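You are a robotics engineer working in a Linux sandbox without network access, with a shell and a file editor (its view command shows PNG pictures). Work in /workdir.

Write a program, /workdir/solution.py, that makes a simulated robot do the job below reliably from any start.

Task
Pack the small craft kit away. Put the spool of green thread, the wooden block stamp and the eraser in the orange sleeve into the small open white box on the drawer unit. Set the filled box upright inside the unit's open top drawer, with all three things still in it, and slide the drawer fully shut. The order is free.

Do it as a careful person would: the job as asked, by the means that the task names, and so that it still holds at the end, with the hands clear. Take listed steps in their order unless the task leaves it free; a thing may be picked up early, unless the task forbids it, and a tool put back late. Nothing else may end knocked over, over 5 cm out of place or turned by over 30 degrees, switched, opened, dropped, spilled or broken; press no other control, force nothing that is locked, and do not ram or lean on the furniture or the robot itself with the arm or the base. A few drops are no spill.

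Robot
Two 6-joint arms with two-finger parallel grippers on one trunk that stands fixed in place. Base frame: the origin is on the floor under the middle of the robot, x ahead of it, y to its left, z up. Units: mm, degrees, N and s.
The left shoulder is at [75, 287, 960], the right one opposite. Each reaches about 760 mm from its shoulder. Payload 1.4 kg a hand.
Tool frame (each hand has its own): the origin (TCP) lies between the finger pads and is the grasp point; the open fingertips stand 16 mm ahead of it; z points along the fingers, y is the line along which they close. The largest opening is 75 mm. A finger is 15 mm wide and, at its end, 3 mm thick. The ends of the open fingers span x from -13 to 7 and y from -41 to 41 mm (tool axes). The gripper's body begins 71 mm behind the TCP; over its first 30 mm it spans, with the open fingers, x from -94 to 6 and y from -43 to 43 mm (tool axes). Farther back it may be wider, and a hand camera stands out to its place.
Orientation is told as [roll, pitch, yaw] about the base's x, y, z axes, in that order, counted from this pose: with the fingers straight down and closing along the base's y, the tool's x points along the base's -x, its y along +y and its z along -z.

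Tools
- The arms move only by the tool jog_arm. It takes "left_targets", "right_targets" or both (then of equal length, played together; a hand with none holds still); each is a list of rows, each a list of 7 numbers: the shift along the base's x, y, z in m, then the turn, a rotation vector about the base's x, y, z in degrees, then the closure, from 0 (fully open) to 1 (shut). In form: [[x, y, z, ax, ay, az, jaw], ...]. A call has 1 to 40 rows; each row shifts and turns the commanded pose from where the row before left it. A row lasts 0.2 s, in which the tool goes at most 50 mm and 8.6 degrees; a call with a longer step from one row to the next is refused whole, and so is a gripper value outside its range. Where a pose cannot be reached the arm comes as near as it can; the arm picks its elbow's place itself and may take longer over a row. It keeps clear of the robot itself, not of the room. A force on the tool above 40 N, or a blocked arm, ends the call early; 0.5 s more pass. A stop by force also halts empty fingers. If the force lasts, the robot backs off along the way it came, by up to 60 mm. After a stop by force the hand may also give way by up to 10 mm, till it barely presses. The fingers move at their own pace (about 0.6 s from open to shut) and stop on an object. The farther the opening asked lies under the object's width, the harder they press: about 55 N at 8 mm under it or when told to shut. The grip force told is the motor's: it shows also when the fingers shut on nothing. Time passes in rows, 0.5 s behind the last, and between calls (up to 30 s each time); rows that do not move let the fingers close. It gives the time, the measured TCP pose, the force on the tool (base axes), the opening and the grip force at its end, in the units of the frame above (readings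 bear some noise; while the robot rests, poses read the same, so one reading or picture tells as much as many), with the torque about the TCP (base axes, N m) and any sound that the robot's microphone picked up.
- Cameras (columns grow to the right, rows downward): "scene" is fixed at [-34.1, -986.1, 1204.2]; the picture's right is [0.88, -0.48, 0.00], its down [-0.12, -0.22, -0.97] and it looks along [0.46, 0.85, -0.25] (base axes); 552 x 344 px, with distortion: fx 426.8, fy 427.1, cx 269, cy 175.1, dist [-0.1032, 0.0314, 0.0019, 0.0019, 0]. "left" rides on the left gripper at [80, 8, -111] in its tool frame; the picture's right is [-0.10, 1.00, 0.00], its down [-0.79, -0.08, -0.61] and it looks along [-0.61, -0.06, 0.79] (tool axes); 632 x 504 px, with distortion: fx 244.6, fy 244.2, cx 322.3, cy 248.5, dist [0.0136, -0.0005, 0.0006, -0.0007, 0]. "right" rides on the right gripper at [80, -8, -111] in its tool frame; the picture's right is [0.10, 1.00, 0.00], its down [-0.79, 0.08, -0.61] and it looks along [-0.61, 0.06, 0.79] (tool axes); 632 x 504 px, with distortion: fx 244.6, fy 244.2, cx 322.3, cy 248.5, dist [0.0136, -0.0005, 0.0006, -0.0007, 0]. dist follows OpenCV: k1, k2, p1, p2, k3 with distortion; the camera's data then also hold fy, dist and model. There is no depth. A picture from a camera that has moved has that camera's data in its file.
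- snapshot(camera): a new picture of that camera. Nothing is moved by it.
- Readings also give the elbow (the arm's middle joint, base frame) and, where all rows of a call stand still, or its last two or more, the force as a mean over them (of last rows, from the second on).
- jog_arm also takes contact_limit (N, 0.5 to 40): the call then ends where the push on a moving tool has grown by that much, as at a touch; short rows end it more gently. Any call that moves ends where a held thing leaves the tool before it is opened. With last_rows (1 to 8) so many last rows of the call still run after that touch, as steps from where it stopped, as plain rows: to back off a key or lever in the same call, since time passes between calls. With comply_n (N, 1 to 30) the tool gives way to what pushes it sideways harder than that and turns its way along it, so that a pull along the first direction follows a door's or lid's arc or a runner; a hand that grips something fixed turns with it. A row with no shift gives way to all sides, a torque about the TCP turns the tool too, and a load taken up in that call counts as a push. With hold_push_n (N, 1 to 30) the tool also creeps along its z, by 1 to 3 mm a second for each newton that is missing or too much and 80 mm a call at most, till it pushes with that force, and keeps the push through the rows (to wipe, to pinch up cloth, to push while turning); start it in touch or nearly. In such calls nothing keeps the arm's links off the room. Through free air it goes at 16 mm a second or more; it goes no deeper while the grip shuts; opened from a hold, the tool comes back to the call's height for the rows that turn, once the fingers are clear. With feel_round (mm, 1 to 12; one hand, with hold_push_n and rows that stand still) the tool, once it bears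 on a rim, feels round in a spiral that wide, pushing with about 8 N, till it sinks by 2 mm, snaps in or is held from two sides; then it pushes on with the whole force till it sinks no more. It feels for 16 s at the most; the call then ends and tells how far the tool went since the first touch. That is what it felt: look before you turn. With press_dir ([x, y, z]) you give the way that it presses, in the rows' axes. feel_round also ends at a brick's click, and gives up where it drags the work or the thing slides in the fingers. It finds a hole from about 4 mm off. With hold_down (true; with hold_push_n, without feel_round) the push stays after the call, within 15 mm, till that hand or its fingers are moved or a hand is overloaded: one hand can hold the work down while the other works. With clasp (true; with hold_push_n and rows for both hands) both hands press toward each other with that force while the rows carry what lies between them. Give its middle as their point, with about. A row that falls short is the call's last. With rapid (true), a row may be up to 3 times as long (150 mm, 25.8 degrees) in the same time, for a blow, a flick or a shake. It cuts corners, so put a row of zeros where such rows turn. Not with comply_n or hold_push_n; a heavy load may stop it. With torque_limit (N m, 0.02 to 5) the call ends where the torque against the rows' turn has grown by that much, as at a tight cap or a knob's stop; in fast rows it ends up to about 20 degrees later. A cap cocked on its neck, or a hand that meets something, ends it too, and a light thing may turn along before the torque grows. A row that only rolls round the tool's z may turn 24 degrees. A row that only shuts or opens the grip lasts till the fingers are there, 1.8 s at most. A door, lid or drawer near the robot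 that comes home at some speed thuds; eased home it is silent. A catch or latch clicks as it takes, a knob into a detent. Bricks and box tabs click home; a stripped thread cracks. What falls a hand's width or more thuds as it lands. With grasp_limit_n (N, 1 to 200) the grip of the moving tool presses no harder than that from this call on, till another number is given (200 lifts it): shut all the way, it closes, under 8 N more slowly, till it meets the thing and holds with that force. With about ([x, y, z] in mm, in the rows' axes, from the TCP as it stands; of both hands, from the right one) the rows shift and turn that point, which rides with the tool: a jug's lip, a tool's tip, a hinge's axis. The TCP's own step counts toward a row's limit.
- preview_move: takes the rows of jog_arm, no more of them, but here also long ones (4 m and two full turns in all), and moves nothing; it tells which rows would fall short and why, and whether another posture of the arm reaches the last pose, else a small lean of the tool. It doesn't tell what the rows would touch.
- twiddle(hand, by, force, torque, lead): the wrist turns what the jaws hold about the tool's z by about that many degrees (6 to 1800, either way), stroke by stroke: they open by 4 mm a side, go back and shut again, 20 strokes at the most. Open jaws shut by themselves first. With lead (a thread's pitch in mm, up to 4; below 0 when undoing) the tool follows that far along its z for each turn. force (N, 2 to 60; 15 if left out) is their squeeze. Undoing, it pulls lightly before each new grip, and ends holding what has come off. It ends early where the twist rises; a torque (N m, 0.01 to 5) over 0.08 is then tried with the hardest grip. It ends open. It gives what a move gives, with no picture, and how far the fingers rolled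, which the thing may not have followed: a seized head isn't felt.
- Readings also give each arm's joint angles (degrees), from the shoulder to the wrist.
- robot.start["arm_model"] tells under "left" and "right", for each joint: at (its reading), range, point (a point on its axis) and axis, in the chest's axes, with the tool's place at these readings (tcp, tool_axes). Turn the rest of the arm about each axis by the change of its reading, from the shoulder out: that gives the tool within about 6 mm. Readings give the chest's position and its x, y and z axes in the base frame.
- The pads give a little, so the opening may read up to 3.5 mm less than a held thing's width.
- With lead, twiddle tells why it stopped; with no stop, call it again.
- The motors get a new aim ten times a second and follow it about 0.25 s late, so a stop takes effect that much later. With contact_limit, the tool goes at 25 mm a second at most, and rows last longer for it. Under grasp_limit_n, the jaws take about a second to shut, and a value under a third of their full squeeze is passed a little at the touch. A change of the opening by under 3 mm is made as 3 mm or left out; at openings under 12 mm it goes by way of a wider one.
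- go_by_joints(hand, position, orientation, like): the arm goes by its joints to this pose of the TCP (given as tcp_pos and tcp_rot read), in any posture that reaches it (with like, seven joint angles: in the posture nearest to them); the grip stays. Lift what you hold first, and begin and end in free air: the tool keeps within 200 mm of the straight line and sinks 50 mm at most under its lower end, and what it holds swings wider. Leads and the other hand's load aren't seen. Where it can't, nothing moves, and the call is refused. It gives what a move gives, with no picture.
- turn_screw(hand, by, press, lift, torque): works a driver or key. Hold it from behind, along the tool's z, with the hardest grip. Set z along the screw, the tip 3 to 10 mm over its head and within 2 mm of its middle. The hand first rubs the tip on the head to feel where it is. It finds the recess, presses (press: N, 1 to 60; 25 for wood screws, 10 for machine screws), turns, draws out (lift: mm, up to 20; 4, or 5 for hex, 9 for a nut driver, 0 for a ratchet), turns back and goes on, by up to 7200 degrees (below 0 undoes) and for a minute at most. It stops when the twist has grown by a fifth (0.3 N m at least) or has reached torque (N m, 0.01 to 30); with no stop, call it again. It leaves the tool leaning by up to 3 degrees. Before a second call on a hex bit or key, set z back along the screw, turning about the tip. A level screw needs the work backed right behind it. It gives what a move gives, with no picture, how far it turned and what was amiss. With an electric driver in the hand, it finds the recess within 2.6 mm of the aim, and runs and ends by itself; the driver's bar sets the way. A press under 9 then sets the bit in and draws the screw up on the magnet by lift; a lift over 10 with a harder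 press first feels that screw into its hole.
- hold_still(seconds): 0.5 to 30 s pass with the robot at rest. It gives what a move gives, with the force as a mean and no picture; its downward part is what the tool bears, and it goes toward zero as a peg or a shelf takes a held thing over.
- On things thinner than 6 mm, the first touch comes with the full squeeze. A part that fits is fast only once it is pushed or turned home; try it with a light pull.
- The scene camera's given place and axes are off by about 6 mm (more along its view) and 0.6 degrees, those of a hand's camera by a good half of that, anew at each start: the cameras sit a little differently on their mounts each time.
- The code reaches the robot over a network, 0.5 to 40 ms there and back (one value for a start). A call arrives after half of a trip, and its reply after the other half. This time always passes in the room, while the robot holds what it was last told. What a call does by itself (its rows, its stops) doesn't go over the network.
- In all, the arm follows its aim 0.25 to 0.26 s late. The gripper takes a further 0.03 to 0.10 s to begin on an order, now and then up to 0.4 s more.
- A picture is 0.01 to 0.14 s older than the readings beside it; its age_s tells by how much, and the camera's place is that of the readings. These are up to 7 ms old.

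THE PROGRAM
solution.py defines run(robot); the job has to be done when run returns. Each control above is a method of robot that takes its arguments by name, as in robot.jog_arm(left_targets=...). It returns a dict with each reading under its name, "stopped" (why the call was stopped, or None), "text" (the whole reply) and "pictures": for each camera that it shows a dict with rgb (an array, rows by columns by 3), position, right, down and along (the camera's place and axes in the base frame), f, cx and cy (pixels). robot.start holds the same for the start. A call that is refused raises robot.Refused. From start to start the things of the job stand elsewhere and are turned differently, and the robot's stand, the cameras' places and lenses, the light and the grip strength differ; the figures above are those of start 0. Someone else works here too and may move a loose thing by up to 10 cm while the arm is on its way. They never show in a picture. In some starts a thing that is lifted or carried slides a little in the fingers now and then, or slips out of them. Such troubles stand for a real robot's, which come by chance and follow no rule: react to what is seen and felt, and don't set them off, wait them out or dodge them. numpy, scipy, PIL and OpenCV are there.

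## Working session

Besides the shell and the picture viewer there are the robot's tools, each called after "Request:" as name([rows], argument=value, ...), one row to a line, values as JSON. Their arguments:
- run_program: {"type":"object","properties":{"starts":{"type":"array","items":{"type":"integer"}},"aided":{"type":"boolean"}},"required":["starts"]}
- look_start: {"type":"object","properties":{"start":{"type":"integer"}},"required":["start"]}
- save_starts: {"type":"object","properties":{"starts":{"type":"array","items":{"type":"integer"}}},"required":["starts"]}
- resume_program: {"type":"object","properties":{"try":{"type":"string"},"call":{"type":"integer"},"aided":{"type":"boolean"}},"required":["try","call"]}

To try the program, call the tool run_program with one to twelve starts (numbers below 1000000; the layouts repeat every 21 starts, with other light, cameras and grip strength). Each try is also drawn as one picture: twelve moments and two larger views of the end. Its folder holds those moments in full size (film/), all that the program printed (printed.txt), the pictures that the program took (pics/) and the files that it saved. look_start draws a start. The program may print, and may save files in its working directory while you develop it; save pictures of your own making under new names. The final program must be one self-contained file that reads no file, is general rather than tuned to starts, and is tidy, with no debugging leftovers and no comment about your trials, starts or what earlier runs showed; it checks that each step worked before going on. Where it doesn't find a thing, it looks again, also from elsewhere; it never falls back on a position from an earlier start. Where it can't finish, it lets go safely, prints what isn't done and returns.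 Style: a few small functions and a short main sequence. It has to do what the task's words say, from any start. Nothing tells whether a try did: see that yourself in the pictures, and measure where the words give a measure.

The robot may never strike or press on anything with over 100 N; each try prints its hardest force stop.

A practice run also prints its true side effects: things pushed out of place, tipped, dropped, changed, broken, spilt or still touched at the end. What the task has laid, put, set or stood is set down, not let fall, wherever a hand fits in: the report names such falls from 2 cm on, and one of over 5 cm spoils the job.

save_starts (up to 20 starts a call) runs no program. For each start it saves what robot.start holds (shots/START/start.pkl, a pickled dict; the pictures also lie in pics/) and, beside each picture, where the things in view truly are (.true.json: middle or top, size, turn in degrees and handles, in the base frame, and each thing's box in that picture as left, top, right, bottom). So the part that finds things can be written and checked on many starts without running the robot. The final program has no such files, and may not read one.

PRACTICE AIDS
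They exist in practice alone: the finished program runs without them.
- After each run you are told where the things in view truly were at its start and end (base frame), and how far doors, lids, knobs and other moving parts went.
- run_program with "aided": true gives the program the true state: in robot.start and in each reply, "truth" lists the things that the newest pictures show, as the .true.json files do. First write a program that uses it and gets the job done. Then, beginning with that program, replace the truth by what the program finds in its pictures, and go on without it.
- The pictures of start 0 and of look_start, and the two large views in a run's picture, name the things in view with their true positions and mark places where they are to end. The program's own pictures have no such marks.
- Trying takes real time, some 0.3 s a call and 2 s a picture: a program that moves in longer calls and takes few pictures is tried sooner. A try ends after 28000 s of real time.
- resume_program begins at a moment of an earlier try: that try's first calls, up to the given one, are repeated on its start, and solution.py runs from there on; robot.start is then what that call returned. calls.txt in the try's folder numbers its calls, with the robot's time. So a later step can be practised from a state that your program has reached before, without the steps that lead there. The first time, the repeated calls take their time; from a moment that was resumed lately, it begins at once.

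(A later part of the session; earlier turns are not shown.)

```bash
cd /workdir && cat parts/p2_vision.py parts/p3_arm.py
```

```text
# ---------------------------------------------------------------- seeing

TONES = np.float32([[1 / 3, 1 / 3, 1 / 3], [.5, 0, -.5], [-.25, .5, -.25]]).T     # light, warm, green


def ramp(value, low, high):
    return np.clip((value - low) / (high - low), 0, 1)


def hidden(points, eye, blocks):
    """Whether blocks stand between points (poses, n, 3) and the eye (poses, 3)."""
    points = np.ascontiguousarray(np.moveaxis(points, -1, 0), np.float32)
    way = 1 / (np.float32(eye.T[..., None]) - points + np.float32(1.3e-3))
    out = np.zeros(way.shape[1:], bool)
    for low, high in np.float32(blocks[..., None, None]):
        a, b = (low + 1 - points) * way, (high - 1 - points) * way
        enter, leave = np.minimum(a, b).max(0), np.maximum(a, b).min(0)
        out |= (enter < leave) & (leave > 0) & (enter < 1)
    return out


class Picture:
    """A picture's thin edges by direction and its colour classes, to match shapes with."""

    def __init__(self, data):
        self.data = data
        self.told = rigid(np.array([data["right"], data["down"], data["along"]]).T, data["position"])
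        rgb = cv2.GaussianBlur(np.asarray(data["rgb"], np.float32), (0, 0), .7)
        self.tones = np.log(rgb + 10) @ TONES
        self.free = np.ones(rgb.shape[:2], bool)
        self.find_edges(1.7 * np.log(rgb + 100) @ TONES)
        self.balance(np.zeros((0, 3)))

    def find_edges(self, tones):
        dx, dy = (cv2.Sobel(tones, -1, k, 1 - k, scale=1 / 8) for k in (1, 0))
        ky, kx = np.mgrid[-6:7, -6:7]
        ways = [(np.float32(np.cos(a)), np.float32(np.sin(a))) for a in np.arange(12) * np.pi / 12]
        slopes = []
        for c, s in ways:
            kernel = np.exp(-2 * (kx * c + ky * s) ** 2 - .1 * (ky * c - kx * s) ** 2)
            slope = cv2.filter2D(dx * c + dy * s, -1, kernel / kernel.sum())
            slopes.append(np.sqrt(np.einsum("ijk,ijk->ij", slope, slope)))
        self.slopes = np.array(slopes)
        floor, best = 2.2 * np.median(self.slopes[:, ::4, ::4]) + .001, self.slopes.max(0)
        y, x = np.indices(best.shape, np.float32)
        edges = []
        for (c, s), slope in zip(ways, slopes):
            a, b, far_a, far_b = (cv2.remap(slope, x + t * c, y + t * s, 1) for t in (1, -1, 2.5, -2.5))
            edges.append((slope >= np.maximum(a, b)) & (slope > .9 * best)
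                         & (slope > 1.25 * np.minimum(far_a, far_b) + floor))
        self.to_edge = np.array([cv2.distanceTransform(np.uint8(~e), cv2.DIST_L2, 5) for e in edges])

    def balance(self, white):
        """Classify the colours, taking the points white (camera frame) to be neutral."""
        x, y, seen = self.cells(white)
        sample = self.tones[y[seen], x[seen]] if seen.sum() > 40 else self.tones[self.tones[..., 0] > 4.4]
        neutral = self.neutral = np.median(sample, 0) if len(sample) else np.array([5, 0, 0])
        light, warm, green = np.moveaxis(self.tones - np.float32(neutral), -1, 0)
        self.colours = np.array([
            ramp(green - warm / 4, .025, .055) * ramp(warm, -.12, -.06),
            ramp(warm - 2 * green, .2, .3),
            ramp(warm - 2 * green, .03, .07) * ramp(warm - 2 * green, .33, .25),
            ramp(warm, -.006, -.02) * ramp(warm, -.2, -.12) * ramp(light, -1.5, -1.2),
            ramp(abs(warm), .15, .08) * ramp(light, -1, -.6)])

    def pixels(self, points):
        data = self.data
        k1, k2, p1, p2 = data["dist"][:4]
        depth = np.maximum(points[..., 2], 1)
        x, y = points[..., 0] / depth, points[..., 1] / depth
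        r2 = np.minimum(x * x + y * y, 4)
        gain = 1 + k1 * r2 + k2 * r2 * r2 + 2 * p1 * y + 2 * p2 * x
        return data["f"] * (x * gain + p2 * r2) + data["cx"], data["fy"] * (y * gain + p1 * r2) + data["cy"]

    def rays(self, colour):
        """The lines of sight to the pixels of a colour, in the camera's frame."""
        y, x = np.nonzero((self.colours[colour] > .6) & self.free)
        keep = RNG.permutation(len(x))[:20000]
        data = self.data
        flat = np.c_[(x[keep] - data["cx"]) / data["f"], (y[keep] - data["cy"]) / data["fy"]]
        return np.c_[flat / (1 + data["dist"][0] * (flat ** 2).sum(1))[:, None], np.ones(len(flat))]

    def cover(self, mask, points):
        corners = np.transpose(self.pixels(points[points[:, 2] > 10])).clip(-2000, 2000)
        if len(corners):
            cv2.fillConvexPoly(mask, cv2.convexHull(np.int32(corners + .5)), 1)

    def cells(self, points):
        rows, columns = self.free.shape
        x, y = self.pixels(points)
        seen = (points[..., 2] > 15) & (x > 2) & (x < columns - 3) & (y > 2) & (y < rows - 3)
        x, y = (np.where(seen, v + .5, 0).astype(int) for v in (x, y))
        return x, y, seen & self.free[y, x]

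    def view(self, marks, poses, eye, screens):
        """Where a shape's edges or spots lie in the picture at these poses, and whether they show."""
        relative = inverse(eye) @ poses
        points = moved(relative, marks[:, :3])
        x, y, seen = self.cells(points)
        own_eye = inverse(relative)[:, :3, 3]
        faces = [marks[:, 3:6]] if marks.shape[1] == 7 else [marks[:, 6:9], marks[:, 9:12]]
        facing = sum(own_eye @ f.T > (marks[:, :3] * f).sum(1) for f in faces)
        facing = (facing == 1) | ((facing == 2) & (marks[:, -1] == 0))
        seen &= facing
        for blocks, pose in screens:
            frame = np.eye(4)[None] if pose is None else inverse(pose) @ poses
            seen &= ~hidden(moved(frame, marks[:, :3]), moved(frame, own_eye[:, None])[:, 0], blocks)
        return points, x, y, seen, facing

    @staticmethod
    def normals(edges, points, turn):
        way = edges[:, 3:6] @ np.swapaxes(turn, -1, -2)
        flat = way[..., :2] * points[..., 2:] - points[..., :2] * way[..., 2:]
        angle = np.arctan2(flat[..., 0], -flat[..., 1])
        return angle, np.rint(angle * 12 / np.pi).astype(int) % 12

    def edge_match(self, edges, poses, eye, screens, reach):
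        points, x, y, seen, facing = self.view(edges, poses, eye, screens)
        _, way = self.normals(edges, points, (inverse(eye) @ poses)[:, :3, :3])
        return np.exp(-.5 * (self.to_edge[way, y, x] / reach) ** 2) * seen, seen, facing

    def colour_match(self, spots, poses, eye, screens):
        _, x, y, seen, facing = self.view(spots, poses, eye, screens)
        return self.colours[spots[:, 6].astype(int), y, x] * seen, seen, facing

    def score(self, shape, poses, eye, screens, reach):
        match, seen, _ = self.edge_match(shape.edges, poses, eye, screens, reach)
        colour, shown, _ = self.colour_match(shape.spots, poses, eye, screens)
        return (match - .3 * seen).sum(1) + (colour - .5 * shown).sum(1)

    def pairs(self, edges, pose, eye, screens, reach):
        """Edge points that have an edge of the picture near them, with that edge's line."""
        points, _, _, seen, _ = self.view(edges, pose[None], eye, screens)
        edges, points = edges[seen[0]], points[seen]
        angle, way = self.normals(edges, points, (inverse(eye) @ pose)[:3, :3])
        (x, y), c, s = self.pixels(points), np.cos(angle), np.sin(angle)
        steps = np.arange(-reach, reach + .01, .25)[:, None]
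        where = [way + 0 * steps, y + steps * s, x + steps * c]
        on_edge = map_coordinates(self.to_edge, where, order=1, cval=9) < 1.2
        slope = map_coordinates(self.slopes, where, order=1) * on_edge * np.exp(-(steps / 6) ** 2)
        weight = slope ** 2 * (abs(steps - steps[slope.argmax(0), 0]) <= 1)
        offset = (weight * steps).sum(0) / (weight.sum(0) + 1e-12)
        return np.c_[edges[:, :3], c, s, x * c + y * s + offset][slope.max(0, initial=0) > 0]


def climb(score, pose, doubt, reaches, count=250):
    """The best scoring pose near this one, by drawing ever nearer round the best of each round."""
    mean, spread = np.zeros(6), np.eye(6)
    for reach in reaches:
        steps = RNG.multivariate_normal(mean, spread, count)
        value = score(nudged(pose, steps * doubt), reach) - (steps ** 2 * (np.array(doubt) > 0)).sum(1)
        best = steps[np.argsort(-value)[:count // 12]]
        mean, spread = best.mean(0), 1.6 * np.cov(best.T) + 4e-4 * np.eye(6)
    return nudged(pose, mean * doubt)


def screens_of(body, bodies):
    """What may hide parts of a body: its own blocks, if it is hollow, and the other bodies."""
    own = [(body.shape.blocks, None)] if len(body.shape.blocks) > 1 else []
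    return own + [(b.shape.blocks, b.pose) for b in bodies if b is not body]


def refine(picture, tool, mount, doubt, bodies):
    """Fit the tool's pose, which is returned, and the bodies' poses together to the edges."""
    doubts = np.array([doubt] + [b.doubt for b in bodies], float)
    priors, steps = np.array([tool] + [b.pose for b in bodies]), np.zeros(doubts.shape)

    def poses(values):
        steps[doubts > 0] = values
        return nudged(priors, steps * doubts)

    def misfit(values):
        tool_now, *places = poses(values)
        out = [values]
        for place, pair in zip(inverse(tool_now @ mount) @ places, pairs):
            x, y = picture.pixels(moved(place, pair[:, :3]))
            out.append(np.arctan(x * pair[:, 3] + y * pair[:, 4] - pair[:, 5]) * .7)
        return np.concatenate(out)

    values = np.zeros((doubts > 0).sum())
    for reach in (3, 2, 2):
        pairs = [picture.pairs(b.shape.edges, b.pose, tool @ mount, screens_of(b, bodies), reach) for b in bodies]
        values = least_squares(misfit, values, max_nfev=8).x
        tool, *places = poses(values)
        for body, place in zip(bodies, places):
            body.pose = place
    return tool


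# ---------------------------------------------------------------- the arms

SAFE_HEIGHT = 62                     # all that travels stays this far above the unit's top
LONGEST = 510                        # from shoulder to wrist, just short of a straight arm
FINGER = np.array([(16, -5, 5, 3), (0, -19, 7, 5.5), (-14, -36, 7, 8.5), (-30, -56, 7, 15),
                   (-41, -94, 7, 20), (-55, -94, 7, 24), (-72, -94, 7, 23)])   # z, front, rear, thickness
OUTLINE = [[(5, -41.2, 16.5), (7, -42.3, -4.1), (7, -52.2, -32.1), (7, -60.8, -52)],
           [(5, 40.5, 16.2), (7, 44.9, -14.5), (7, 57.7, -44.8), (7, 60.4, -52.8), (7, 60.6, -69.7)],
           [(-2, -37.8, 16), (-19, -38.3, 0), (-56, -42.8, -30.3)],
           [(-2, 37.7, 16), (-19, 37.9, 0), (-52, 41.2, -27.4)],
           [(7, -16, -75.6), (7, 1, -75.6)], [(7, 7, -65.5), (7, 24, -65.5)],
           [(7, -59.9, -65.3), (7, -37.9, -80.1)],
           [(7, 59.5, -72.9), (7, 42.9, -85.3)]]       # of the open left hand, as its camera sees it


def hand(heading, tilt, place=(0, 0, 0), roll=0):
    """A tool pose whose fingers lean by tilt from straight down toward the heading."""
    lean = turned(np.multiply.outer(tilt, (0, -1, 0)))
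    turn = (level(yaw=heading)[..., :3, :3] @ lean @ level(yaw=roll)[..., :3, :3]) * (-1, 1, -1)
    return rigid(turn, place)


def finger_points(gap, side):
    z, front, rear, thick = FINGER.T
    edges = [np.c_[x, side * (gap / 2 + t), z] for x in (front, rear) for t in (0 * thick, thick)]
    return np.concatenate([np.linspace(a, b, int(np.linalg.norm(b - a) / 10) + 1, endpoint=False)
                           for edge in edges for a, b in zip(edge, edge[1:])])


def hand_balls(gap, side):
    """Balls (x, y, z, radius) that cover the hand, its camera and the wrist."""
    fingers = np.r_[finger_points(gap, 1), finger_points(gap, -1)]
    body = [(x, y, -76, 8) for x in (-90, -44, 3) for y in (-43, -15, 15, 43)]
    camera = [(x, 8 * side + y, z, 5) for x, z in [(72, -117), (88, -105), (84, -133), (100, -121)]
              for y in (-13, 0, 13)] + [(x, 0, -115, 12) for x in (10, 30, 50)]
    wrist = [(-44, 0, -110, 36), (-44, 0, -166, 55), (-44, 0, -240, 55)]
    return np.r_[np.c_[fingers, 0 * fingers[:, 0]], body, camera, wrist]


def bearing(way):
    return np.degrees(np.arctan2(way[..., 1], way[..., 0]))


def wrapped(angle):
    return (angle + 180) % 360 - 180


def step_between(a, b):
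    turn = Rotation.from_matrix(b[:3, :3] @ a[:3, :3].T).as_rotvec(degrees=True)
    return np.r_[b[:3, 3] - a[:3, 3], turn]


class Arm:
    """One arm. Its poses are true ones: the readings put right by what the last picture showed."""

    def __init__(self, robot, name, base):
        self.robot, self.name, self.base = robot, name, base
        self.side = 1 if name == "left" else -1
        self.shoulder = np.array([60., 300 * self.side, 960])
        self.foot = moved(base, self.shoulder[None])[0]
        self.error_turn, self.error_shift, self.sighted = np.eye(3), np.zeros(3), False
        self.jaw, self.load, self.grip, self.mount = 0., None, None, None
        self.take(robot.start)

    def take(self, reply):
        turn = Rotation.from_euler("xyz", reply[self.name + "_tcp_rot"], degrees=True).as_matrix()
        self.reading = rigid(turn * (-1, 1, -1), reply[self.name + "_tcp_pos"])
        self.gap, self.force = reply[self.name + "_finger_gap"], np.array(reply[self.name + "_contact_force"])

    def wrist(self, reading):
        return reading[..., :3, 3] - reading[..., :3, :3] @ (44, 0, 166.3) - self.shoulder

    def error(self, reading):
        swing = level(yaw=bearing(self.wrist(reading)))[..., :3, :3]
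        return swing @ self.error_turn @ np.swapaxes(swing, -1, -2)

    @property
    def pose(self):
        turn = self.error(self.reading) @ self.reading[:3, :3]
        return self.base @ rigid(turn, self.reading[:3, 3] + self.error_shift)

    def correct(self, pose):
        pose = inverse(self.base) @ pose
        swing = level(yaw=bearing(self.wrist(self.reading)))[:3, :3]
        self.error_turn = swing.T @ pose[:3, :3] @ self.reading[:3, :3].T @ swing
        self.error_shift, self.sighted = pose[:3, 3] - self.reading[:3, 3], True

    def reading_for(self, pose):
        pose = inverse(self.base) @ pose
        turn = np.swapaxes(self.error(pose), -1, -2) @ pose[..., :3, :3]
        return rigid(turn, pose[..., :3, 3] - self.error_shift)

    def joints(self, reading):
        """The distance from shoulder to wrist, and the least angle left to the joints' limits."""
        wrist = self.wrist(reading)
        local = level(yaw=-bearing(wrist))[..., :3, :3] @ reading[..., :3, :3]
        pitch = np.arctan2(local[..., 0, 2], local[..., 2, 2]) % (2 * np.pi)
        out = np.hypot(wrist[..., 0], wrist[..., 1]) - 20 - 74 * np.sin(pitch)
        up = wrist[..., 2] - 74 * np.cos(pitch)
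        length = np.hypot(out, up)
        bend = np.arccos(np.clip((length ** 2 - 264 ** 2 - 252.2 ** 2) / (2 * 264 * 252.2), -1, 1))
        lift = np.arctan2(out, up) - np.arctan2(252.2 * np.sin(bend), 264 + 252.2 * np.cos(bend))
        roll = np.arctan2(local[..., 1, 0], local[..., 1, 1])
        angles = np.degrees([lift, bend, pitch - lift - bend, np.arcsin(local[..., 1, 2].clip(-1, 1)), roll])
        left = [115 - angles[0], 150 - angles[1], 86 - abs(angles[2] - 13.8), 70 - abs(angles[3]), 114 - abs(angles[4])]
        return length, np.min(left, 0)

    def slack(self, pose):
        """How far within the arm's reach the poses are, roughly in mm."""
        length, angle = self.joints(self.reading_for(pose))
        return np.minimum(LONGEST - length, 3 * angle)

    def within_reach(self, pose):
        """The reading for a pose, drawn in toward the shoulder if it is too far out."""
        reading = self.reading_for(pose)
        for _ in range(3):
            out = self.wrist(reading) * (1, 1, 0)
            reading[:3, 3] -= out / np.linalg.norm(out) * max(self.joints(reading)[0] - LONGEST - 2, 0)
        return reading

    def balls(self, gap=None):
        balls = hand_balls(self.gap if gap is None else gap, self.side)
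        return balls if self.load is None else np.r_[balls, thing_balls(self.load, self.grip)]

    def raised(self, pose, balls=None):
        balls = self.balls() if balls is None else balls
        lowest = (pose[..., 2, :3] @ balls[:, :3].T - balls[:, 3]).min(-1) + pose[..., 2, 3]
        return level(z=np.maximum(SAFE_HEIGHT - lowest, 0)) @ pose

    def jog(self, rows, **options):
        """Play rows of shifts and turns. Tells why it stopped, if it did."""
        for first in range(0, len(rows), 40):
            part = [[*map(float, row[:3] / 1000), *map(float, row[3:]), self.jaw] for row in rows[first:first + 40]]
            reply = self.robot.jog_arm(**{self.name + "_targets": part}, **options)
            self.take(reply)
            if reply["stopped"]:
                return reply["stopped"]

    def follow(self, poses, pace=35, **options):
        rows, last = [], self.reading
        for pose in poses:
            reading = self.within_reach(pose)
            step, last = step_between(last, reading), reading
            count = int(max(np.linalg.norm(step[:3]) / pace, np.linalg.norm(step[3:]) * 5 / pace)) + 1
            rows += [step / count] * count
        return self.jog(rows, **options)

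    def go(self, poses, pace=35):
        stopped = self.follow(poses, pace if self.load is None else min(pace, 22))
        if stopped:
            raise Trouble(f"the {self.name} arm stopped: {stopped}")

    def settle(self, pose, close=1.5, tries=3):
        """The soft joints stop short, so ask again for what is missing. Returns the distance left."""
        for k in range(tries + 1):
            step = step_between(self.reading, self.within_reach(pose))
            if k == tries or (np.linalg.norm(step[:3]) < close and np.linalg.norm(step[3:]) < close):
                return np.linalg.norm(step[:3])
            self.go([pose], 12)

    def upright_way(self, pose):
        rise = pose[2, 3] - self.pose[2, 3]
        return [level(z=-rise * k) @ pose for k in np.linspace(1, 0, int(abs(rise) / 20) + 2)[1:]]

    def lower(self, pose):
        self.go(self.upright_way(pose), 15)
        if self.settle(pose) > 9:
            raise Trouble(f"something is in the {self.name} hand's way")

    def rise(self):
        top = self.raised(self.pose)
        if top[2, 3] > self.pose[2, 3] + 8:
            self.go(self.upright_way(level(z=8) @ top), 20)

    def travel(self, pose, close=4):
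        """Go above a pose at a safe height. The hand swings round by way of pointing outward."""
        self.rise()
        ends, headings = [self.pose, self.raised(pose)], []
        for end in ends:
            outward = bearing(end[:3, 3] - self.foot)
            headings.append(wrapped(bearing(end[:3, 2] - end[:3, 0]) - outward))
            headings[-1] += wrapped(outward - bearing(self.base[:3, 0]))
        first, last = (rigid(level(yaw=-h)[:3, :3] @ e[:3, :3], e[:3, 3]) for e, h in zip(ends, headings))
        step, swing = step_between(first, last), headings[1] - headings[0]
        count = int(max(np.linalg.norm(step[:3]) / 20, (np.linalg.norm(step[3:]) + abs(swing)) / 4)) + 1
        self.go([self.raised(nudged(nudged(first, step * k), (0, 0, 0, 0, 0, headings[0] + swing * k)))
                 for k in np.linspace(0, 1, count + 1)[1:]])
        self.settle(ends[1], close, 2)

    def open(self, gap):
        jaw = float(1 - min(gap, 75) / 75)
        if jaw != self.jaw:
            self.jaw = jaw
            self.jog(np.zeros((3, 6)))

    def snapshot(self):
        """A picture with the hand masked out. The first one tells how the camera sits."""
        picture = Picture(self.robot.snapshot(camera=self.name)["pictures"][self.name])
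        if self.mount is None:
            self.mount = self.find_mount(picture)
        mask = np.zeros(picture.free.shape, np.uint8)
        palm = np.array(grid((-94, 7), (-47, 47), (-66, -95))).T
        fingers = [finger_points(self.gap, s) for s in (1, -1)]
        for part in [palm] + [f[keep] for f in fingers for keep in (f[:, 2] >= -14, f[:, 2] <= -14)]:
            picture.cover(mask, moved(inverse(self.mount), part))
        picture.free = cv2.dilate(mask, np.ones((7, 7))) == 0
        return picture

    def find_mount(self, picture):
        outline = Body("hand", Shape(2.5), np.eye(4))
        for line in OUTLINE:
            line = np.array(line) * (1, self.side, 1)
            for a, b in zip(line, line[1:]):
                outline.shape.line(a, b, (1, 0, 0))

        def score(mounts, reach):
            return picture.edge_match(outline.shape.edges, inverse(mounts), np.eye(4), [], reach)[0].sum(1)

        doubt = np.array([4, 2.5, 4, .3, .3, .3])
        told = inverse(self.reading) @ picture.told
        tries = np.array([climb(score, told, doubt, (9, 7, 5, 4, 3, 2, 2, 1.5, 1.5)) for _ in range(3)])
        return refine(picture, tries[score(tries, 1.2).argmax()], np.eye(4), doubt / 2, [outline])


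def thing_balls(thing, pose):
    points = moved(pose, thing.shape.edges[::3, :3])
    return np.c_[points, 0 * points[:, 0]]
```

```bash
cd /workdir && cat parts/p4_kit.py
```

```text
# ---------------------------------------------------------------- what is where

def pick_best(score, poses, doubt, reaches, count):
    """Climb from the best few poses that lie apart, and return the best result."""
    value = np.concatenate([score(poses[k:k + 3000], reaches[0]) for k in range(0, len(poses), 3000)])
    found = []
    while len(found) < count and np.isfinite(value.max()):
        start = poses[value.argmax()]
        found.append(climb(score, start, doubt, reaches, 150))
        apart = np.linalg.norm(poses[:, :3, 3] - start[:3, 3], axis=1) / doubt[0]
        value[apart + np.linalg.norm(poses[:, :3, 0] - start[:3, 0], axis=1) * 57 / doubt[5] < 4] = -np.inf
    return found[score(np.array(found), reaches[-1]).argmax()]


class Kit:
    """The unit, its drawer, the four things and the arms, kept up to date by pictures."""

    def __init__(self, robot):
        self.robot = robot
        self.unit, self.drawer = Body("unit", make_unit(), np.eye(4)), Body("drawer", make_drawer())
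        flat, on_side = (0, 0, 0), (90, 0, 0)
        self.box = Body("box", make_box(), None, BLUISH, [flat])
        self.stamp = Body("stamp", make_stamp(), None, WOOD, [flat, on_side, (180, 0, 0)])
        self.eraser = Body("eraser", make_eraser(), None, ORANGE, [flat, on_side])
        self.spool = Body("spool", make_spool(), None, GREEN, [flat, on_side])
        self.items = [self.stamp, self.eraser, self.spool]
        self.things = [self.box] + self.items
        self.arms, self.room = [], []

    def find_unit(self, data):
        """Search the room ahead of the robot for the unit and its open drawer in the scene picture."""
        picture = Picture(data)
        unit, drawer = self.unit.shape, self.drawer.shape

        def score(poses, reach, stride=1):
            total = 0
            for shape, at in (unit, poses), (drawer, poses @ self.drawer.pose):
                match, seen, _ = picture.edge_match(shape.edges[::stride], at, picture.told, [], reach)
                total = total + (match - .15 * seen).sum(1)
            return total

        self.drawer.pose = level(-240)
        x, y, yaw = grid(np.arange(330, 720, 14), np.arange(-500, 550, 14), np.arange(-60, 61, 5))
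        poses = level(x, y, TOP_HEIGHT, yaw)
        rough = np.concatenate([score(poses[k:k + 3000], 3.5, 6) for k in range(0, len(poses), 3000)])
        pose = pick_best(score, poses[np.argsort(-rough)[:400]], (12, 12, 8, .4, .4, 3), (4, 3, 3, 2, 2, 1.5, 1.2, 1), 5)
        base = inverse(level(*pose[:2, 3], TOP_HEIGHT, bearing(pose[:3, 0])))
        self.arms = [Arm(self.robot, name, base) for name in ("left", "right")]
        self.room = [Body("robot", Shape(1, [(-200, -430, 0), (164, 430, 922)]), base),
                     Body("desk and wall", Shape(1, [(-300, -900, -780), (600, -215, -15)],
                                                 [(-300, -900, -780), (600, -275, 120)],
                                                 [(-400, 400, -780), (600, 900, 900)]), np.eye(4))]
        eye = inverse(pose) @ picture.told
        self.find_opening(picture, eye, np.arange(150, 340, 2))
        self.read_things(picture, eye, self.things)

    def find_opening(self, picture, eye, openings):
        poses = level(-openings)
        match, seen, _ = picture.edge_match(self.drawer.shape.edges, poses, eye, screens_of(self.drawer, [self.unit]), 1.5)
        across = self.drawer.shape.edges[:, 3] == 0
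        value = (match - .3 * seen)[:, across].sum(1)
        if value.max() > 5:
            self.drawer.pose = poses[value.argmax()]
        return value.max() > 5

    def placed(self, *without):
        return [b for b in [self.unit, self.drawer] + self.things if b.pose is not None and b not in without]

    def near_arm(self, body):
        place = np.zeros(2) if body.pose is None else body.pose[:2, 3]
        return min(self.arms, key=lambda arm: np.hypot(*(arm.foot[:2] - place)))

    def loose(self):
        return [item for item in self.items if item not in self.packed()]

    def with_contents(self, thing):
        return [thing] + (self.packed() if thing is self.box else [])

    def packed(self):
        """The items that lie within the box's walls."""
        if self.box.pose is None:
            return []
        return [t for t in self.items if t.pose is not None
                and (abs((inverse(self.box.pose) @ t.pose)[:3, 3]) < (60, 45, 22)).all()]

    def shift(self, thing, pose):
        """Believe a thing to be at a new pose; what is in the box goes with it."""
        if thing is self.box and pose is not None:
            for item in self.packed():
                item.pose = pose @ inverse(thing.pose) @ item.pose
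        thing.pose = pose

    def quality(self, picture, eye, thing, pose, screens):
        """How well edges and colours agree with a pose (0 to 1), and what share of it is in view."""
        match, seen, facing = picture.edge_match(thing.shape.edges, pose[None], eye, screens, 1.5)
        colour, shown, _ = picture.colour_match(thing.shape.spots, pose[None], eye, screens)
        key = thing.shape.spots[:, 6] == thing.colour
        return match.sum() / (seen.sum() + 3), colour[0, key].sum() / (shown[0, key].sum() + 1), seen.sum() / facing.sum()

    def search(self, picture, eye, thing, score):
        """Try the thing wherever its colour shows on the top, in the drawer or in the box."""
        floors = [(level(210), 225, 215), (self.drawer.pose @ level(200, 0, DRAWER_FLOOR), 180, 160)]
        if thing is not self.box and self.box.pose is not None:
            floors += [(self.box.pose @ level(z=z - 19.5), 62, 47) for z in (0, 12, 27)]
        rays, poses = picture.rays(thing.colour) @ eye[:3, :3].T, []
        for floor, length, width in floors:
            for rest in thing.rests:
                span = (floor[2, 3] + rest[2, 3] - eye[2, 3]) / rays[:, 2]
                points = moved(inverse(floor), (eye[:3, 3] + rays * span[:, None])[span > 0])
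                points = points[(abs(points[:, :2]) < (length, width)).all(1)]
                if len(points) >= 3:
                    count = min(40 * len(points), 1500 if rest is thing.rests[0] else 600)
                    x, y = (points[RNG.integers(len(points), size=count), :2] + RNG.normal(0, 4, (count, 2))).T
                    poses.append(floor @ level(x, y, 0, RNG.uniform(0, 360, count)) @ rest)
        if poses:
            spread = thing.size.max() / 9
            return pick_best(score, np.concatenate(poses), (spread, spread, 0, 0, 0, 15), (4, 3, 2, 2, 1.5, 1.5), 3)

    def read_thing(self, picture, eye, thing):
        """Check a thing where it is believed to be; if it is not there, look for it."""
        screens = screens_of(thing, self.placed(*self.with_contents(thing)))
        pose, (edges, colour, share), thing.seen = thing.pose, (0, 0, 1), False

        def score(poses, reach):
            usual = poses[:, 2, 2] > .9
            return picture.score(thing.shape, poses, eye, screens, reach) * np.where(usual, 1, .85)

        if pose is not None:
            if self.quality(picture, eye, thing, pose, screens)[2] < .25:
                return
            pose = climb(score, pose, (4, 4, 0, 0, 0, 4), (4, 3, 2, 1.5, 1.5), 120)
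            edges, colour, share = self.quality(picture, eye, thing, pose, screens)
        if colour < .5 or (edges < .6 and share > .55):
            other = self.search(picture, eye, thing, score)
            if other is not None and (pose is None or np.diff(score(np.array([pose, other]), 1.5))[0] > 3):
                pose = other
                edges, colour, share = self.quality(picture, eye, thing, pose, screens)
        thing.seen = edges > .42 and colour > .5 and share > .25
        thing.report = edges, colour, share
        if thing.seen:
            self.shift(thing, pose)
        elif thing.pose is not None:
            _, colour, share = self.quality(picture, eye, thing, thing.pose, screens)
            if colour < .25 and share > .6:
                thing.pose = None

    def read_things(self, picture, eye, things):
        x, y = grid(np.arange(10, 420, 15), np.arange(-175, 176, 15))
        white = np.r_[np.c_[x, y, 0 * x], moved(self.drawer.pose, np.c_[x / 2 + 30, y * .8, 0 * x + DRAWER_FLOOR])]
        for blocks, pose in screens_of(self.room[0], self.placed()):
            white = white[~hidden(moved(inverse(pose), white)[None], (inverse(pose) @ eye)[None, :3, 3], blocks)[0]]
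        picture.balance(moved(inverse(eye), white))
        for thing in things:
            self.read_thing(picture, eye, thing)

    def locate_hand(self, picture, arm, bodies):
        """The tool's pose at which the edges of the resting bodies fall on those of the picture."""
        tool, edges = arm.pose, []
        for body in bodies:
            seen = picture.view(body.shape.edges, body.pose[None], tool @ arm.mount, screens_of(body, bodies))[3]
            part = body.shape.edges[seen[0]][::1 if body.colour is None else 2]
            ways = (part[:, 3:12].reshape(-1, 3) @ body.pose[:3, :3].T).reshape(-1, 9)
            edges.append(np.c_[moved(body.pose, part[:, :3]), ways, part[:, 12]])

        def score(tools, reach):
            match, seen, _ = picture.edge_match(np.concatenate(edges), inverse(tools @ arm.mount), np.eye(4), [], reach)
            return (match - .3 * seen).sum(1)

        doubt = np.array([5, 5, 4, 1.5, 1.5, 1.5]) * (1 if arm.sighted else 2.2)
        reaches = (6, 5, 4, 3, 2, 2, 1.5, 1.5) if arm.sighted else (12, 10, 8, 6, 5, 4, 3, 3, 2, 2, 1.5, 1.5)
        tries = np.array([climb(score, tool, doubt, reaches, 300) for _ in range(2 if arm.sighted else 5)])
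        return tries[score(tries, 1.5).argmax()]

    def read_grip(self, picture, arm):
        """Find how the load lies in the fingers, and mask it out."""
        thing = arm.load
        screens = screens_of(thing, [])
        grip = climb(lambda poses, reach: picture.score(thing.shape, poses, arm.mount, screens, reach),
                     arm.grip, (4, 2, 4, 2.5, 7, 2.5), (6, 5, 4, 3, 2, 2, 1.5, 1.5, 1.2))
        edges, colour, share = thing.report = self.quality(picture, arm.mount, thing, grip, screens)
        thing.seen = edges > .4 and colour > .4
        if thing.seen:
            arm.grip = grip
        mask = np.zeros(picture.free.shape, np.uint8)
        picture.cover(mask, moved(inverse(arm.mount) @ arm.grip, thing.shape.edges[:, :3]))
        picture.free &= cv2.dilate(mask, np.ones((5, 5))) == 0

    def look(self, arm):
        """Take a picture with this hand, and put its pose and all that is in view right."""
        picture, carried = arm.snapshot(), []
        if arm.load is not None:
            carried = self.with_contents(arm.load)
            picture.balance(np.zeros((0, 3)))
            self.read_grip(picture, arm)
        tool = self.locate_hand(picture, arm, [b for b in self.placed(*carried) if arm.sighted or b.colour is None])
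        if carried:
            self.shift(arm.load, tool @ arm.grip)
        self.read_things(picture, tool @ arm.mount, [t for t in self.things if t not in carried])
        bodies = [b for b in self.placed(*carried) if b.colour is None or b.seen]
        for body in bodies[1:]:
            body.doubt = np.array([2, 0, 0, 0, 0, 0] if body is self.drawer else [2, 2, 0, 0, 0, 2])
        arm.correct(refine(picture, tool, arm.mount, (3, 3, 2, .8, .8, .8), bodies))
        if carried:
            self.shift(arm.load, arm.pose @ arm.grip)
        return picture
```

```bash
cd /workdir && cat parts/p5_plan.py sim_plan.py
```

```text
# ---------------------------------------------------------------- planning

PINCH = np.array([-2, 0, 6])         # the middle of the pads, in the tool's frame
TIPS = np.array([(5, 0, 16), (-5, 0, 16), (7, 0, 13)])
ROOMY = 9                            # more clearance than this gains nothing
Grasp = namedtuple("Grasp", "value arm tool grip width gap")
Move = namedtuple("Move", "value clear grasp tool place")


def clearance(poses, balls, bodies, floor=-np.inf, sunk=ROOMY):
    """How far balls carried at these poses stay from the bodies. The floor counts as sunk."""
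    out = np.full(len(poses), 50.)
    for body in bodies:
        local = np.float32(inverse(body.pose) @ poses)
        points = local[:, :3, :3] @ np.float32(balls[:, :3].T) + local[:, :3, 3:]
        for low, high in body.shape.blocks:
            if body.pose[2, 2] > .99 and body.pose[2, 3] + high[2] < floor + 2:
                low, high = low - (0, 0, sunk), high - (0, 0, sunk)
            away = abs(points - np.float32((low + high) / 2)[:, None]) - np.float32((high - low) / 2)[:, None]
            out = np.minimum(out, (away.max(1) - np.float32(balls[:, 3])).min(1))
    return out


def padded(arm, gap):
    """The hand's balls, with more margin round the parts that are far from the fingertips."""
    balls = hand_balls(gap, arm.side)
    balls[:, 3] += 6 * (balls[:, 3] > 0)
    return balls


def reach_value(arm, poses):
    """Minus infinity where the arm cannot go to a pose and above it; else more for an easier pose."""
    slack = arm.slack(poses)
    keep = slack > 0
    slack[keep] = np.minimum(slack[keep], arm.slack(arm.raised(poses[keep], hand_balls(30, arm.side)[::3])) + 16)
    return np.where(slack > 0, .2 * np.minimum(slack, 15), -np.inf)


def holds(kit, thing):
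    """Ways to pinch a thing: the middle of its upper edge, the closing direction, width and length."""
    top = thing.pose[:3, 3] + (0, 0, thing.height() / 2)
    axes = np.argsort(abs(thing.pose[2, :3]))[:2]
    if thing is kit.spool and 2 not in axes:
        return [(top, angle, 28, 0) for angle in range(0, 180, 12)]
    ways = [(thing.pose[:3, k], thing.size[k], thing.size[other]) for k, other in zip(axes, axes[::-1])]
    if thing is kit.box:
        return [(top + s * way * (width / 2 - 1.5), bearing(way), 3, length) for way, width, length in ways for s in (1, -1)]
    return [(top, bearing(way), width, length) for way, width, length in ways]


def grasp_clearance(kit, arm, thing, tools, gap, ignore=()):
    balls = padded(arm, gap)
    clear = clearance(tools, balls, kit.placed(thing, *ignore) + kit.room, thing.bottom())
    return np.minimum(clear, clearance(tools, balls, [thing])) if thing is kit.box else clear


def grasps(kit, arm, thing, ignore=()):
    """A varied choice of good grasps. Fingers that close askew turn the thing square to them."""
    found = {}
    for top, closing, width, length in holds(kit, thing):
        span = max(length / 2 - 15, 0)
        skews = (0, 14, -14, 28, -28)[:1 if not length or width > 45 else 3 if thing is kit.box else 5]
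        heading, tilt, offset, depth, skew = grid(closing + np.array([90, -90]), np.arange(-20, 66, 5),
                                                  np.linspace(-span, span, 2 * int(span / 12 + .5) + 1), (15, 10), skews)
        pinch = top + level(yaw=heading)[:, :3, 0] * offset[:, None] - np.outer(depth, UP)
        tools = hand(heading + skew, tilt)
        tools[:, :3, 3] = pinch - tools[:, :3, :3] @ PINCH
        tools[:, 2, 3] += np.maximum(thing.bottom() + .5 - moved(tools, TIPS)[..., 2].min(1), 0)
        value = reach_value(arm, tools) - .07 * abs(offset) - .03 * abs(tilt - 25) + .3 * depth \
            - .16 * abs(skew) - .25 * max(width - 40, 0)
        keep = np.flatnonzero(np.isfinite(value))
        keep = keep[np.argsort(-value[keep])[:500]]
        for play in (28, 16):
            gaps = np.minimum(width + play + .8 * abs(skew), 75)
            for gap in np.unique(gaps[keep]):
                part = keep[gaps[keep] == gap]
                for k, clear in zip(part, grasp_clearance(kit, arm, thing, tools[part], gap, ignore)):
                    key = (round((heading[k] + skew[k]) % 360 / 24), tilt[k] // 10, np.sign(offset[k]), *np.round(top))
                    worth = value[k] + min(clear, ROOMY) + .06 * play - 18
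                    if clear > 3 and (key not in found or worth > found[key].value):
                        square = level(*pinch[k], skew[k]) @ level(*-pinch[k]) @ thing.pose
                        found[key] = Grasp(worth, arm, tools[k], inverse(tools[k]) @ square, width, gap)
    return sorted(found.values(), key=lambda grasp: -grasp.value)[:24]


def resting(thing):
    """The thing's present way of resting, as a pose over the origin with its length along x."""
    up = np.argmax(abs(thing.pose[2, :3]))
    axis = thing.pose[:3, up] * np.sign(thing.pose[2, up])
    turn = turned(np.degrees(np.cross(axis, UP))) @ thing.pose[:3, :3]
    length = max(turn.T * thing.size[:, None], key=lambda way: np.hypot(*way[:2]))
    return level(z=thing.size[up] / 2, yaw=-bearing(length)) @ rigid(turn, (0, 0, 0))


def spots(kit, thing, frame, xs, ys, turns, margin):
    """Poses of a thing on a grid of a level frame that keep a margin from all else, and how much more."""
    x, y, yaw = grid(xs, ys, turns)
    poses = frame @ level(x, y, 0, yaw) @ resting(thing)
    clear = clearance(poses, thing_balls(thing, np.eye(4)), kit.placed(*kit.with_contents(thing)), frame[2, 3], 100)
    return poses[clear > margin], clear[clear > margin] - margin


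def in_box(kit, thing):
    """Places in the box, with their merits: on its floor, or else squarely on top of a flat item."""
    floor = kit.box.pose @ level(z=BOX_FLOOR - BOX_RIM / 2)
    poses, clear = spots(kit, thing, floor, np.arange(-42, 43, 6), np.arange(-24, 25, 6), np.arange(0, 360, 15), 4)
    places = [(poses, np.minimum(clear - 4, 0) + .03 * abs((inverse(floor) @ poses)[:, 0, 3]))]
    for below in kit.packed():
        top = below.bottom() + below.height()
        if below not in (thing, kit.spool) and top + thing.height() < kit.box.bottom() + BOX_RIM + 1:
            on = level(*below.pose[:2, 3], top, bearing(below.pose[:3, 0]))
            poses, clear = spots(kit, thing, on, (-4, 0, 4), (0,), np.arange(0, 360, 10), 4)
            places.append((poses, np.minimum(clear - 4, 0) - 1 - 3 * abs((inverse(on) @ poses)[:, 1, 0])))
    return [np.concatenate(part) for part in zip(*places)]


def in_drawer(kit, thing):
    xs, ys = np.arange(80, -kit.drawer.pose[0, 3] - 50, 12), np.arange(-90, 91, 15)
    poses, clear = spots(kit, thing, kit.drawer.pose @ level(z=DRAWER_FLOOR), xs, ys, np.arange(0, 360, 15), 12)
    return poses, .4 * np.minimum(clear - 20, 0)


def nearer(kit, thing):
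    """Free places on the top, the better the nearer to the arms and the less in the way of other grasps."""
    edge = thing.size.max() / 2 + 8
    poses, clear = spots(kit, thing, np.eye(4), np.arange(edge, 230, 20), np.arange(edge - 195, 195 - edge, 20),
                         np.arange(0, 360, 30), 12)
    arms = [kit.near_arm(t) for t in ([kit.box] if thing is not kit.box else kit.loose() or [thing])]
    ways = np.array([poses[:, :2, 3] - arm.foot[:2] for arm in arms])
    askew = abs(np.sin(np.radians(bearing(ways) - bearing(poses[:, :2, 0])))).mean(0) * (thing is not kit.spool)
    merit = .2 * np.minimum(clear - 25, 0) - .08 * np.maximum(np.linalg.norm(ways, axis=2).max(0) - 520, 0) - 4 * askew
    for item in kit.loose() if thing is kit.box else ():
        choice = [g for arm in kit.arms for g in grasps(kit, arm, item, [thing])[:12]]
        if choice:
            merit += np.max([np.where(room_beside(thing, poses, g.tool, padded(g.arm, g.gap)) > 8, g.value, -25)
                             for g in choice], 0)
    return poses, merit


def room_beside(thing, poses, tool, balls):
    """The clearance between balls at a tool's pose and a thing, at each of its poses."""
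    solid = Body(thing.name, Shape(1, [-thing.size / 2, thing.size / 2]), np.eye(4))
    return clearance(inverse(poses) @ tool, balls[balls[:, :3] @ tool[2, :3] + tool[2, 3] - balls[:, 3] < 65], [solid])


def placings(kit, thing, grasp, poses, merit, most=200):
    """The moves that set a thing down at these places when it is held by this grasp."""
    tools = poses @ inverse(grasp.grip)
    merit = merit + reach_value(grasp.arm, tools) + grasp.value - ROOMY - 3
    keep = np.argsort(-merit - RNG.uniform(0, 6, len(merit)))[:min(most, np.isfinite(merit).sum())]
    floors, moves = np.round(poses[keep, 2, 3] - thing.height(poses[keep]) / 2), []
    others, balls = kit.placed(*kit.with_contents(thing)) + kit.room, padded(grasp.arm, grasp.width + 6)
    for floor in np.unique(floors):
        part = keep[floors == floor]
        for short in (0, 8) if floor == round(kit.box.bottom() + BOX_FLOOR) else (0,):
            lifted = level(z=short) @ tools[part]
            moves += [Move(merit[k] + min(clear, ROOMY) - .5 * short, clear, grasp, tool, poses[k])
                      for k, tool, clear in zip(part, lifted, clearance(lifted, balls, others, floor)) if clear > 2]
    return moves


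def all_moves(kit, thing, where):
    """The ways to take a thing to one of the places, the best first and one for each place."""
    choice, best = [g for arm in kit.arms for g in grasps(kit, arm, thing)], {}
    places = where(kit, thing) if choice else None
    for move in (m for grasp in choice for m in placings(kit, thing, grasp, *places)):
        key = (*np.round(move.place[:3, 3]), round(bearing(move.tool[:3, 1]) / 20))
        if key not in best or move.value > best[key].value:
            best[key] = move
    return sorted(best.values(), key=lambda move: -move.value)


def next_packing(kit, moves):
    """Of all items' moves into the box, the one that also leaves the best moves for the others."""
    best, best_value = (None, None), -np.inf
    for item in [item for item in moves if moves[item]]:
        firsts = moves[item][:400]
        poses, value = np.array([m.place for m in firsts]), np.array([m.value for m in firsts])
        for other in [other for other in moves if other is not item]:
            stacked = -3 if (item, other) == (kit.stamp, kit.eraser) else -6 if other is kit.eraser and kit.stamp not in kit.packed() else -25
            after = np.full(len(poses), min(stacked + moves[other][0].grasp.value, -1) if moves[other] else -25.)
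            for later in moves[other][:60] + moves[other][60::max(len(moves[other]) // 90, 1)]:
                balls = np.r_[padded(later.grasp.arm, later.grasp.width + 6), thing_balls(other, later.grasp.grip)]
                clear = room_beside(item, poses, later.tool, balls)
                after = np.maximum(after, np.where(clear > 3, later.value + np.minimum(clear - min(later.clear, ROOMY), 0), -25))
            value += after
        if value.max() > best_value:
            best, best_value = (item, firsts[value.argmax()]), value.max()
    return *best, best_value


def view_of(kit, arm, point, distance, steep=20):
    """A tool pose from which the hand's camera sees a point well; None if the arm has none."""
    turn, tilt, far = grid(np.arange(-45, 46, 15), np.arange(-5, 56, 5), distance * np.array([.85, 1, 1.15]))
    poses = hand(bearing(point - arm.foot) + turn, tilt)
    sights = (80, 0, -111) + far[:, None] * np.array([-.2, 0, .98])
    poses[:, :3, 3] = point - (poses[:, :3, :3] @ sights[..., None])[..., 0]
    poses = arm.raised(poses)
    value = reach_value(arm, poses) - .15 * abs(tilt - steep) - .05 * abs(turn) - .02 * abs(far - distance)
    value[clearance(poses, padded(arm, 75), kit.placed() + kit.room) < 10] = -np.inf
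    return poses[value.argmax()] if np.isfinite(value.max()) else None


def best_push(kit):
    """An arm, a pose of its shut fingers at the drawer's front, and how far it can push from there."""
    front, best, best_value = kit.drawer.pose[0, 3], None, -np.inf
    heading, tilt, roll, y = grid(np.arange(-90, 91, 10), np.arange(-20, 66, 7), (0, 45, -45, 90, -90), np.arange(-140, 141, 35))
    poses = hand(heading, tilt, roll=roll)
    poses[:, :3, 3] = np.c_[0 * y + front, y, 0 * y - 40] - poses[:, :3, :3] @ (0, 0, 16)
    poses[:, 0, 3] -= moved(poses, TIPS)[..., 0].max(1) - front + 2
    for arm in kit.arms:
        balls, start = hand_balls(0, arm.side), level(-9) @ poses
        value = reach_value(arm, start) - .01 * abs(y) - .01 * np.hypot(*arm.foot[:2]) - .01 * abs(roll) + 4 * poses[:, 0, 2]
        keep, upper = np.flatnonzero(np.isfinite(value)), balls[balls[:, 2] < 0]
        keep = keep[clearance(start[keep], balls, [kit.unit, kit.drawer] + kit.room) > 6]
        keep = keep[clearance(poses[keep], upper, [kit.drawer]) > 2]
        for way in np.linspace(0, -front, 7)[1:]:
            ends = level(way) @ poses[keep]
            clear = clearance(ends, upper, [kit.unit] + kit.room)
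            good = (clear > 4) & (arm.slack(level(15) @ ends) > 0)
            keep, worth = keep[good], (way + 100 * (way == -front) + value[keep] + .5 * np.minimum(clear, 12))[good]
            if len(keep) and worth.max() > best_value:
                best, best_value = (arm, poses[keep[worth.argmax()]], way), worth.max()
    return best

from dv import *
import sys
class R: pass
def true_kit(s):
    r=R(); r.start=start(s); th=truth(s); U=true_unit(th); k=Kit(r); base=inverse(U)
    k.arms=[Arm(r,n,base) for n in('left','right')]
    k.room=[Body("robot", Shape(1, [(-200, -430, 0), (164, 430, 922)]), base),Body("desk and wall", Shape(1, [(-300, -900, -780), (600, -215, -15)],[(-300, -900, -780), (600, -275, 120)],[(-400, 400, -780), (600, 900, 900)]), np.eye(4))]
    k.drawer.pose=level(-240)
    for b in k.things:
        b.pose=true_pose(th,b.name,U); b.pose[2,3]=b.size[2]/2
    return k
def tl(T): return int(round(np.degrees(np.arccos(-T[2,2]))))
def do(k,b,m,tag):
    g=m.grasp; pose=m.place; fl=pose[2,3]-b.height(pose)/2; drop=(m.tool@g.grip-pose)[2,3]
    loc=(inverse(k.box.pose)@pose)[:2,3] if tag=='box' else pose[:2,3]
    print(f'{b.name[:3]}>{tag}[{g.arm.name[0]} t{tl(g.tool)} w{g.width:.0f} g{g.value:.0f} v{m.value:.0f} c{m.clear:.0f} f{fl:.0f}+{abs(drop):.0f} {loc[0]:.0f},{loc[1]:.0f}]',end=' ')
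    k.shift(b,pose); return True
def near(k,b):
    ms=all_moves(k,b,nearer)
    return ms and np.linalg.norm((ms[0].place-b.pose)[:3])>25 and do(k,b,ms[0],'near')
if __name__=='__main__':
  for s in [int(a) for a in sys.argv[1:]] or range(21):
    k=true_kit(s); print(s,end=' '); t=time.time(); done=set()
    while k.loose():
        moves={i:all_moves(k,i,in_box) for i in k.loose()}
        item,m,v=next_packing(k,moves); print(f'({v:.0f})',end='')
        if v<-6*len(moves)-2:
            if k.box not in done:
                done.add(k.box)
                if near(k,k.box): continue
            bad=[i for i in moves if i not in done and (not moves[i] or moves[i][0].value<-8)]
            if any(done.add(i) or near(k,i) for i in bad): continue
        if item is None: print('FAIL',[i.name for i in k.loose()],end=' '); break
        do(k,item,m,'box')
    ms=all_moves(k,k.box,in_drawer)
    if not ms and near(k,k.box): ms=all_moves(k,k.box,in_drawer)
    if ms: do(k,k.box,ms[0],'drawer')
    else: print('FAIL box',end=' ')
    for i in range(3):
        p=best_push(k)
        if p is None: print('NOPUSH',end=''); break
        print(f'push[{p[0].name[0]} t{tl(p[1])} h{bearing(p[1][:3,2]-p[1][:3,0]):.0f} {p[1][1,3]:.0f} {p[2]:.0f}]',end=' '); k.drawer.pose=level(p[2])@k.drawer.pose
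        if k.drawer.pose[0,3]>-1: break
    print(f'{time.time()-t:.0f}s',flush=True)
```

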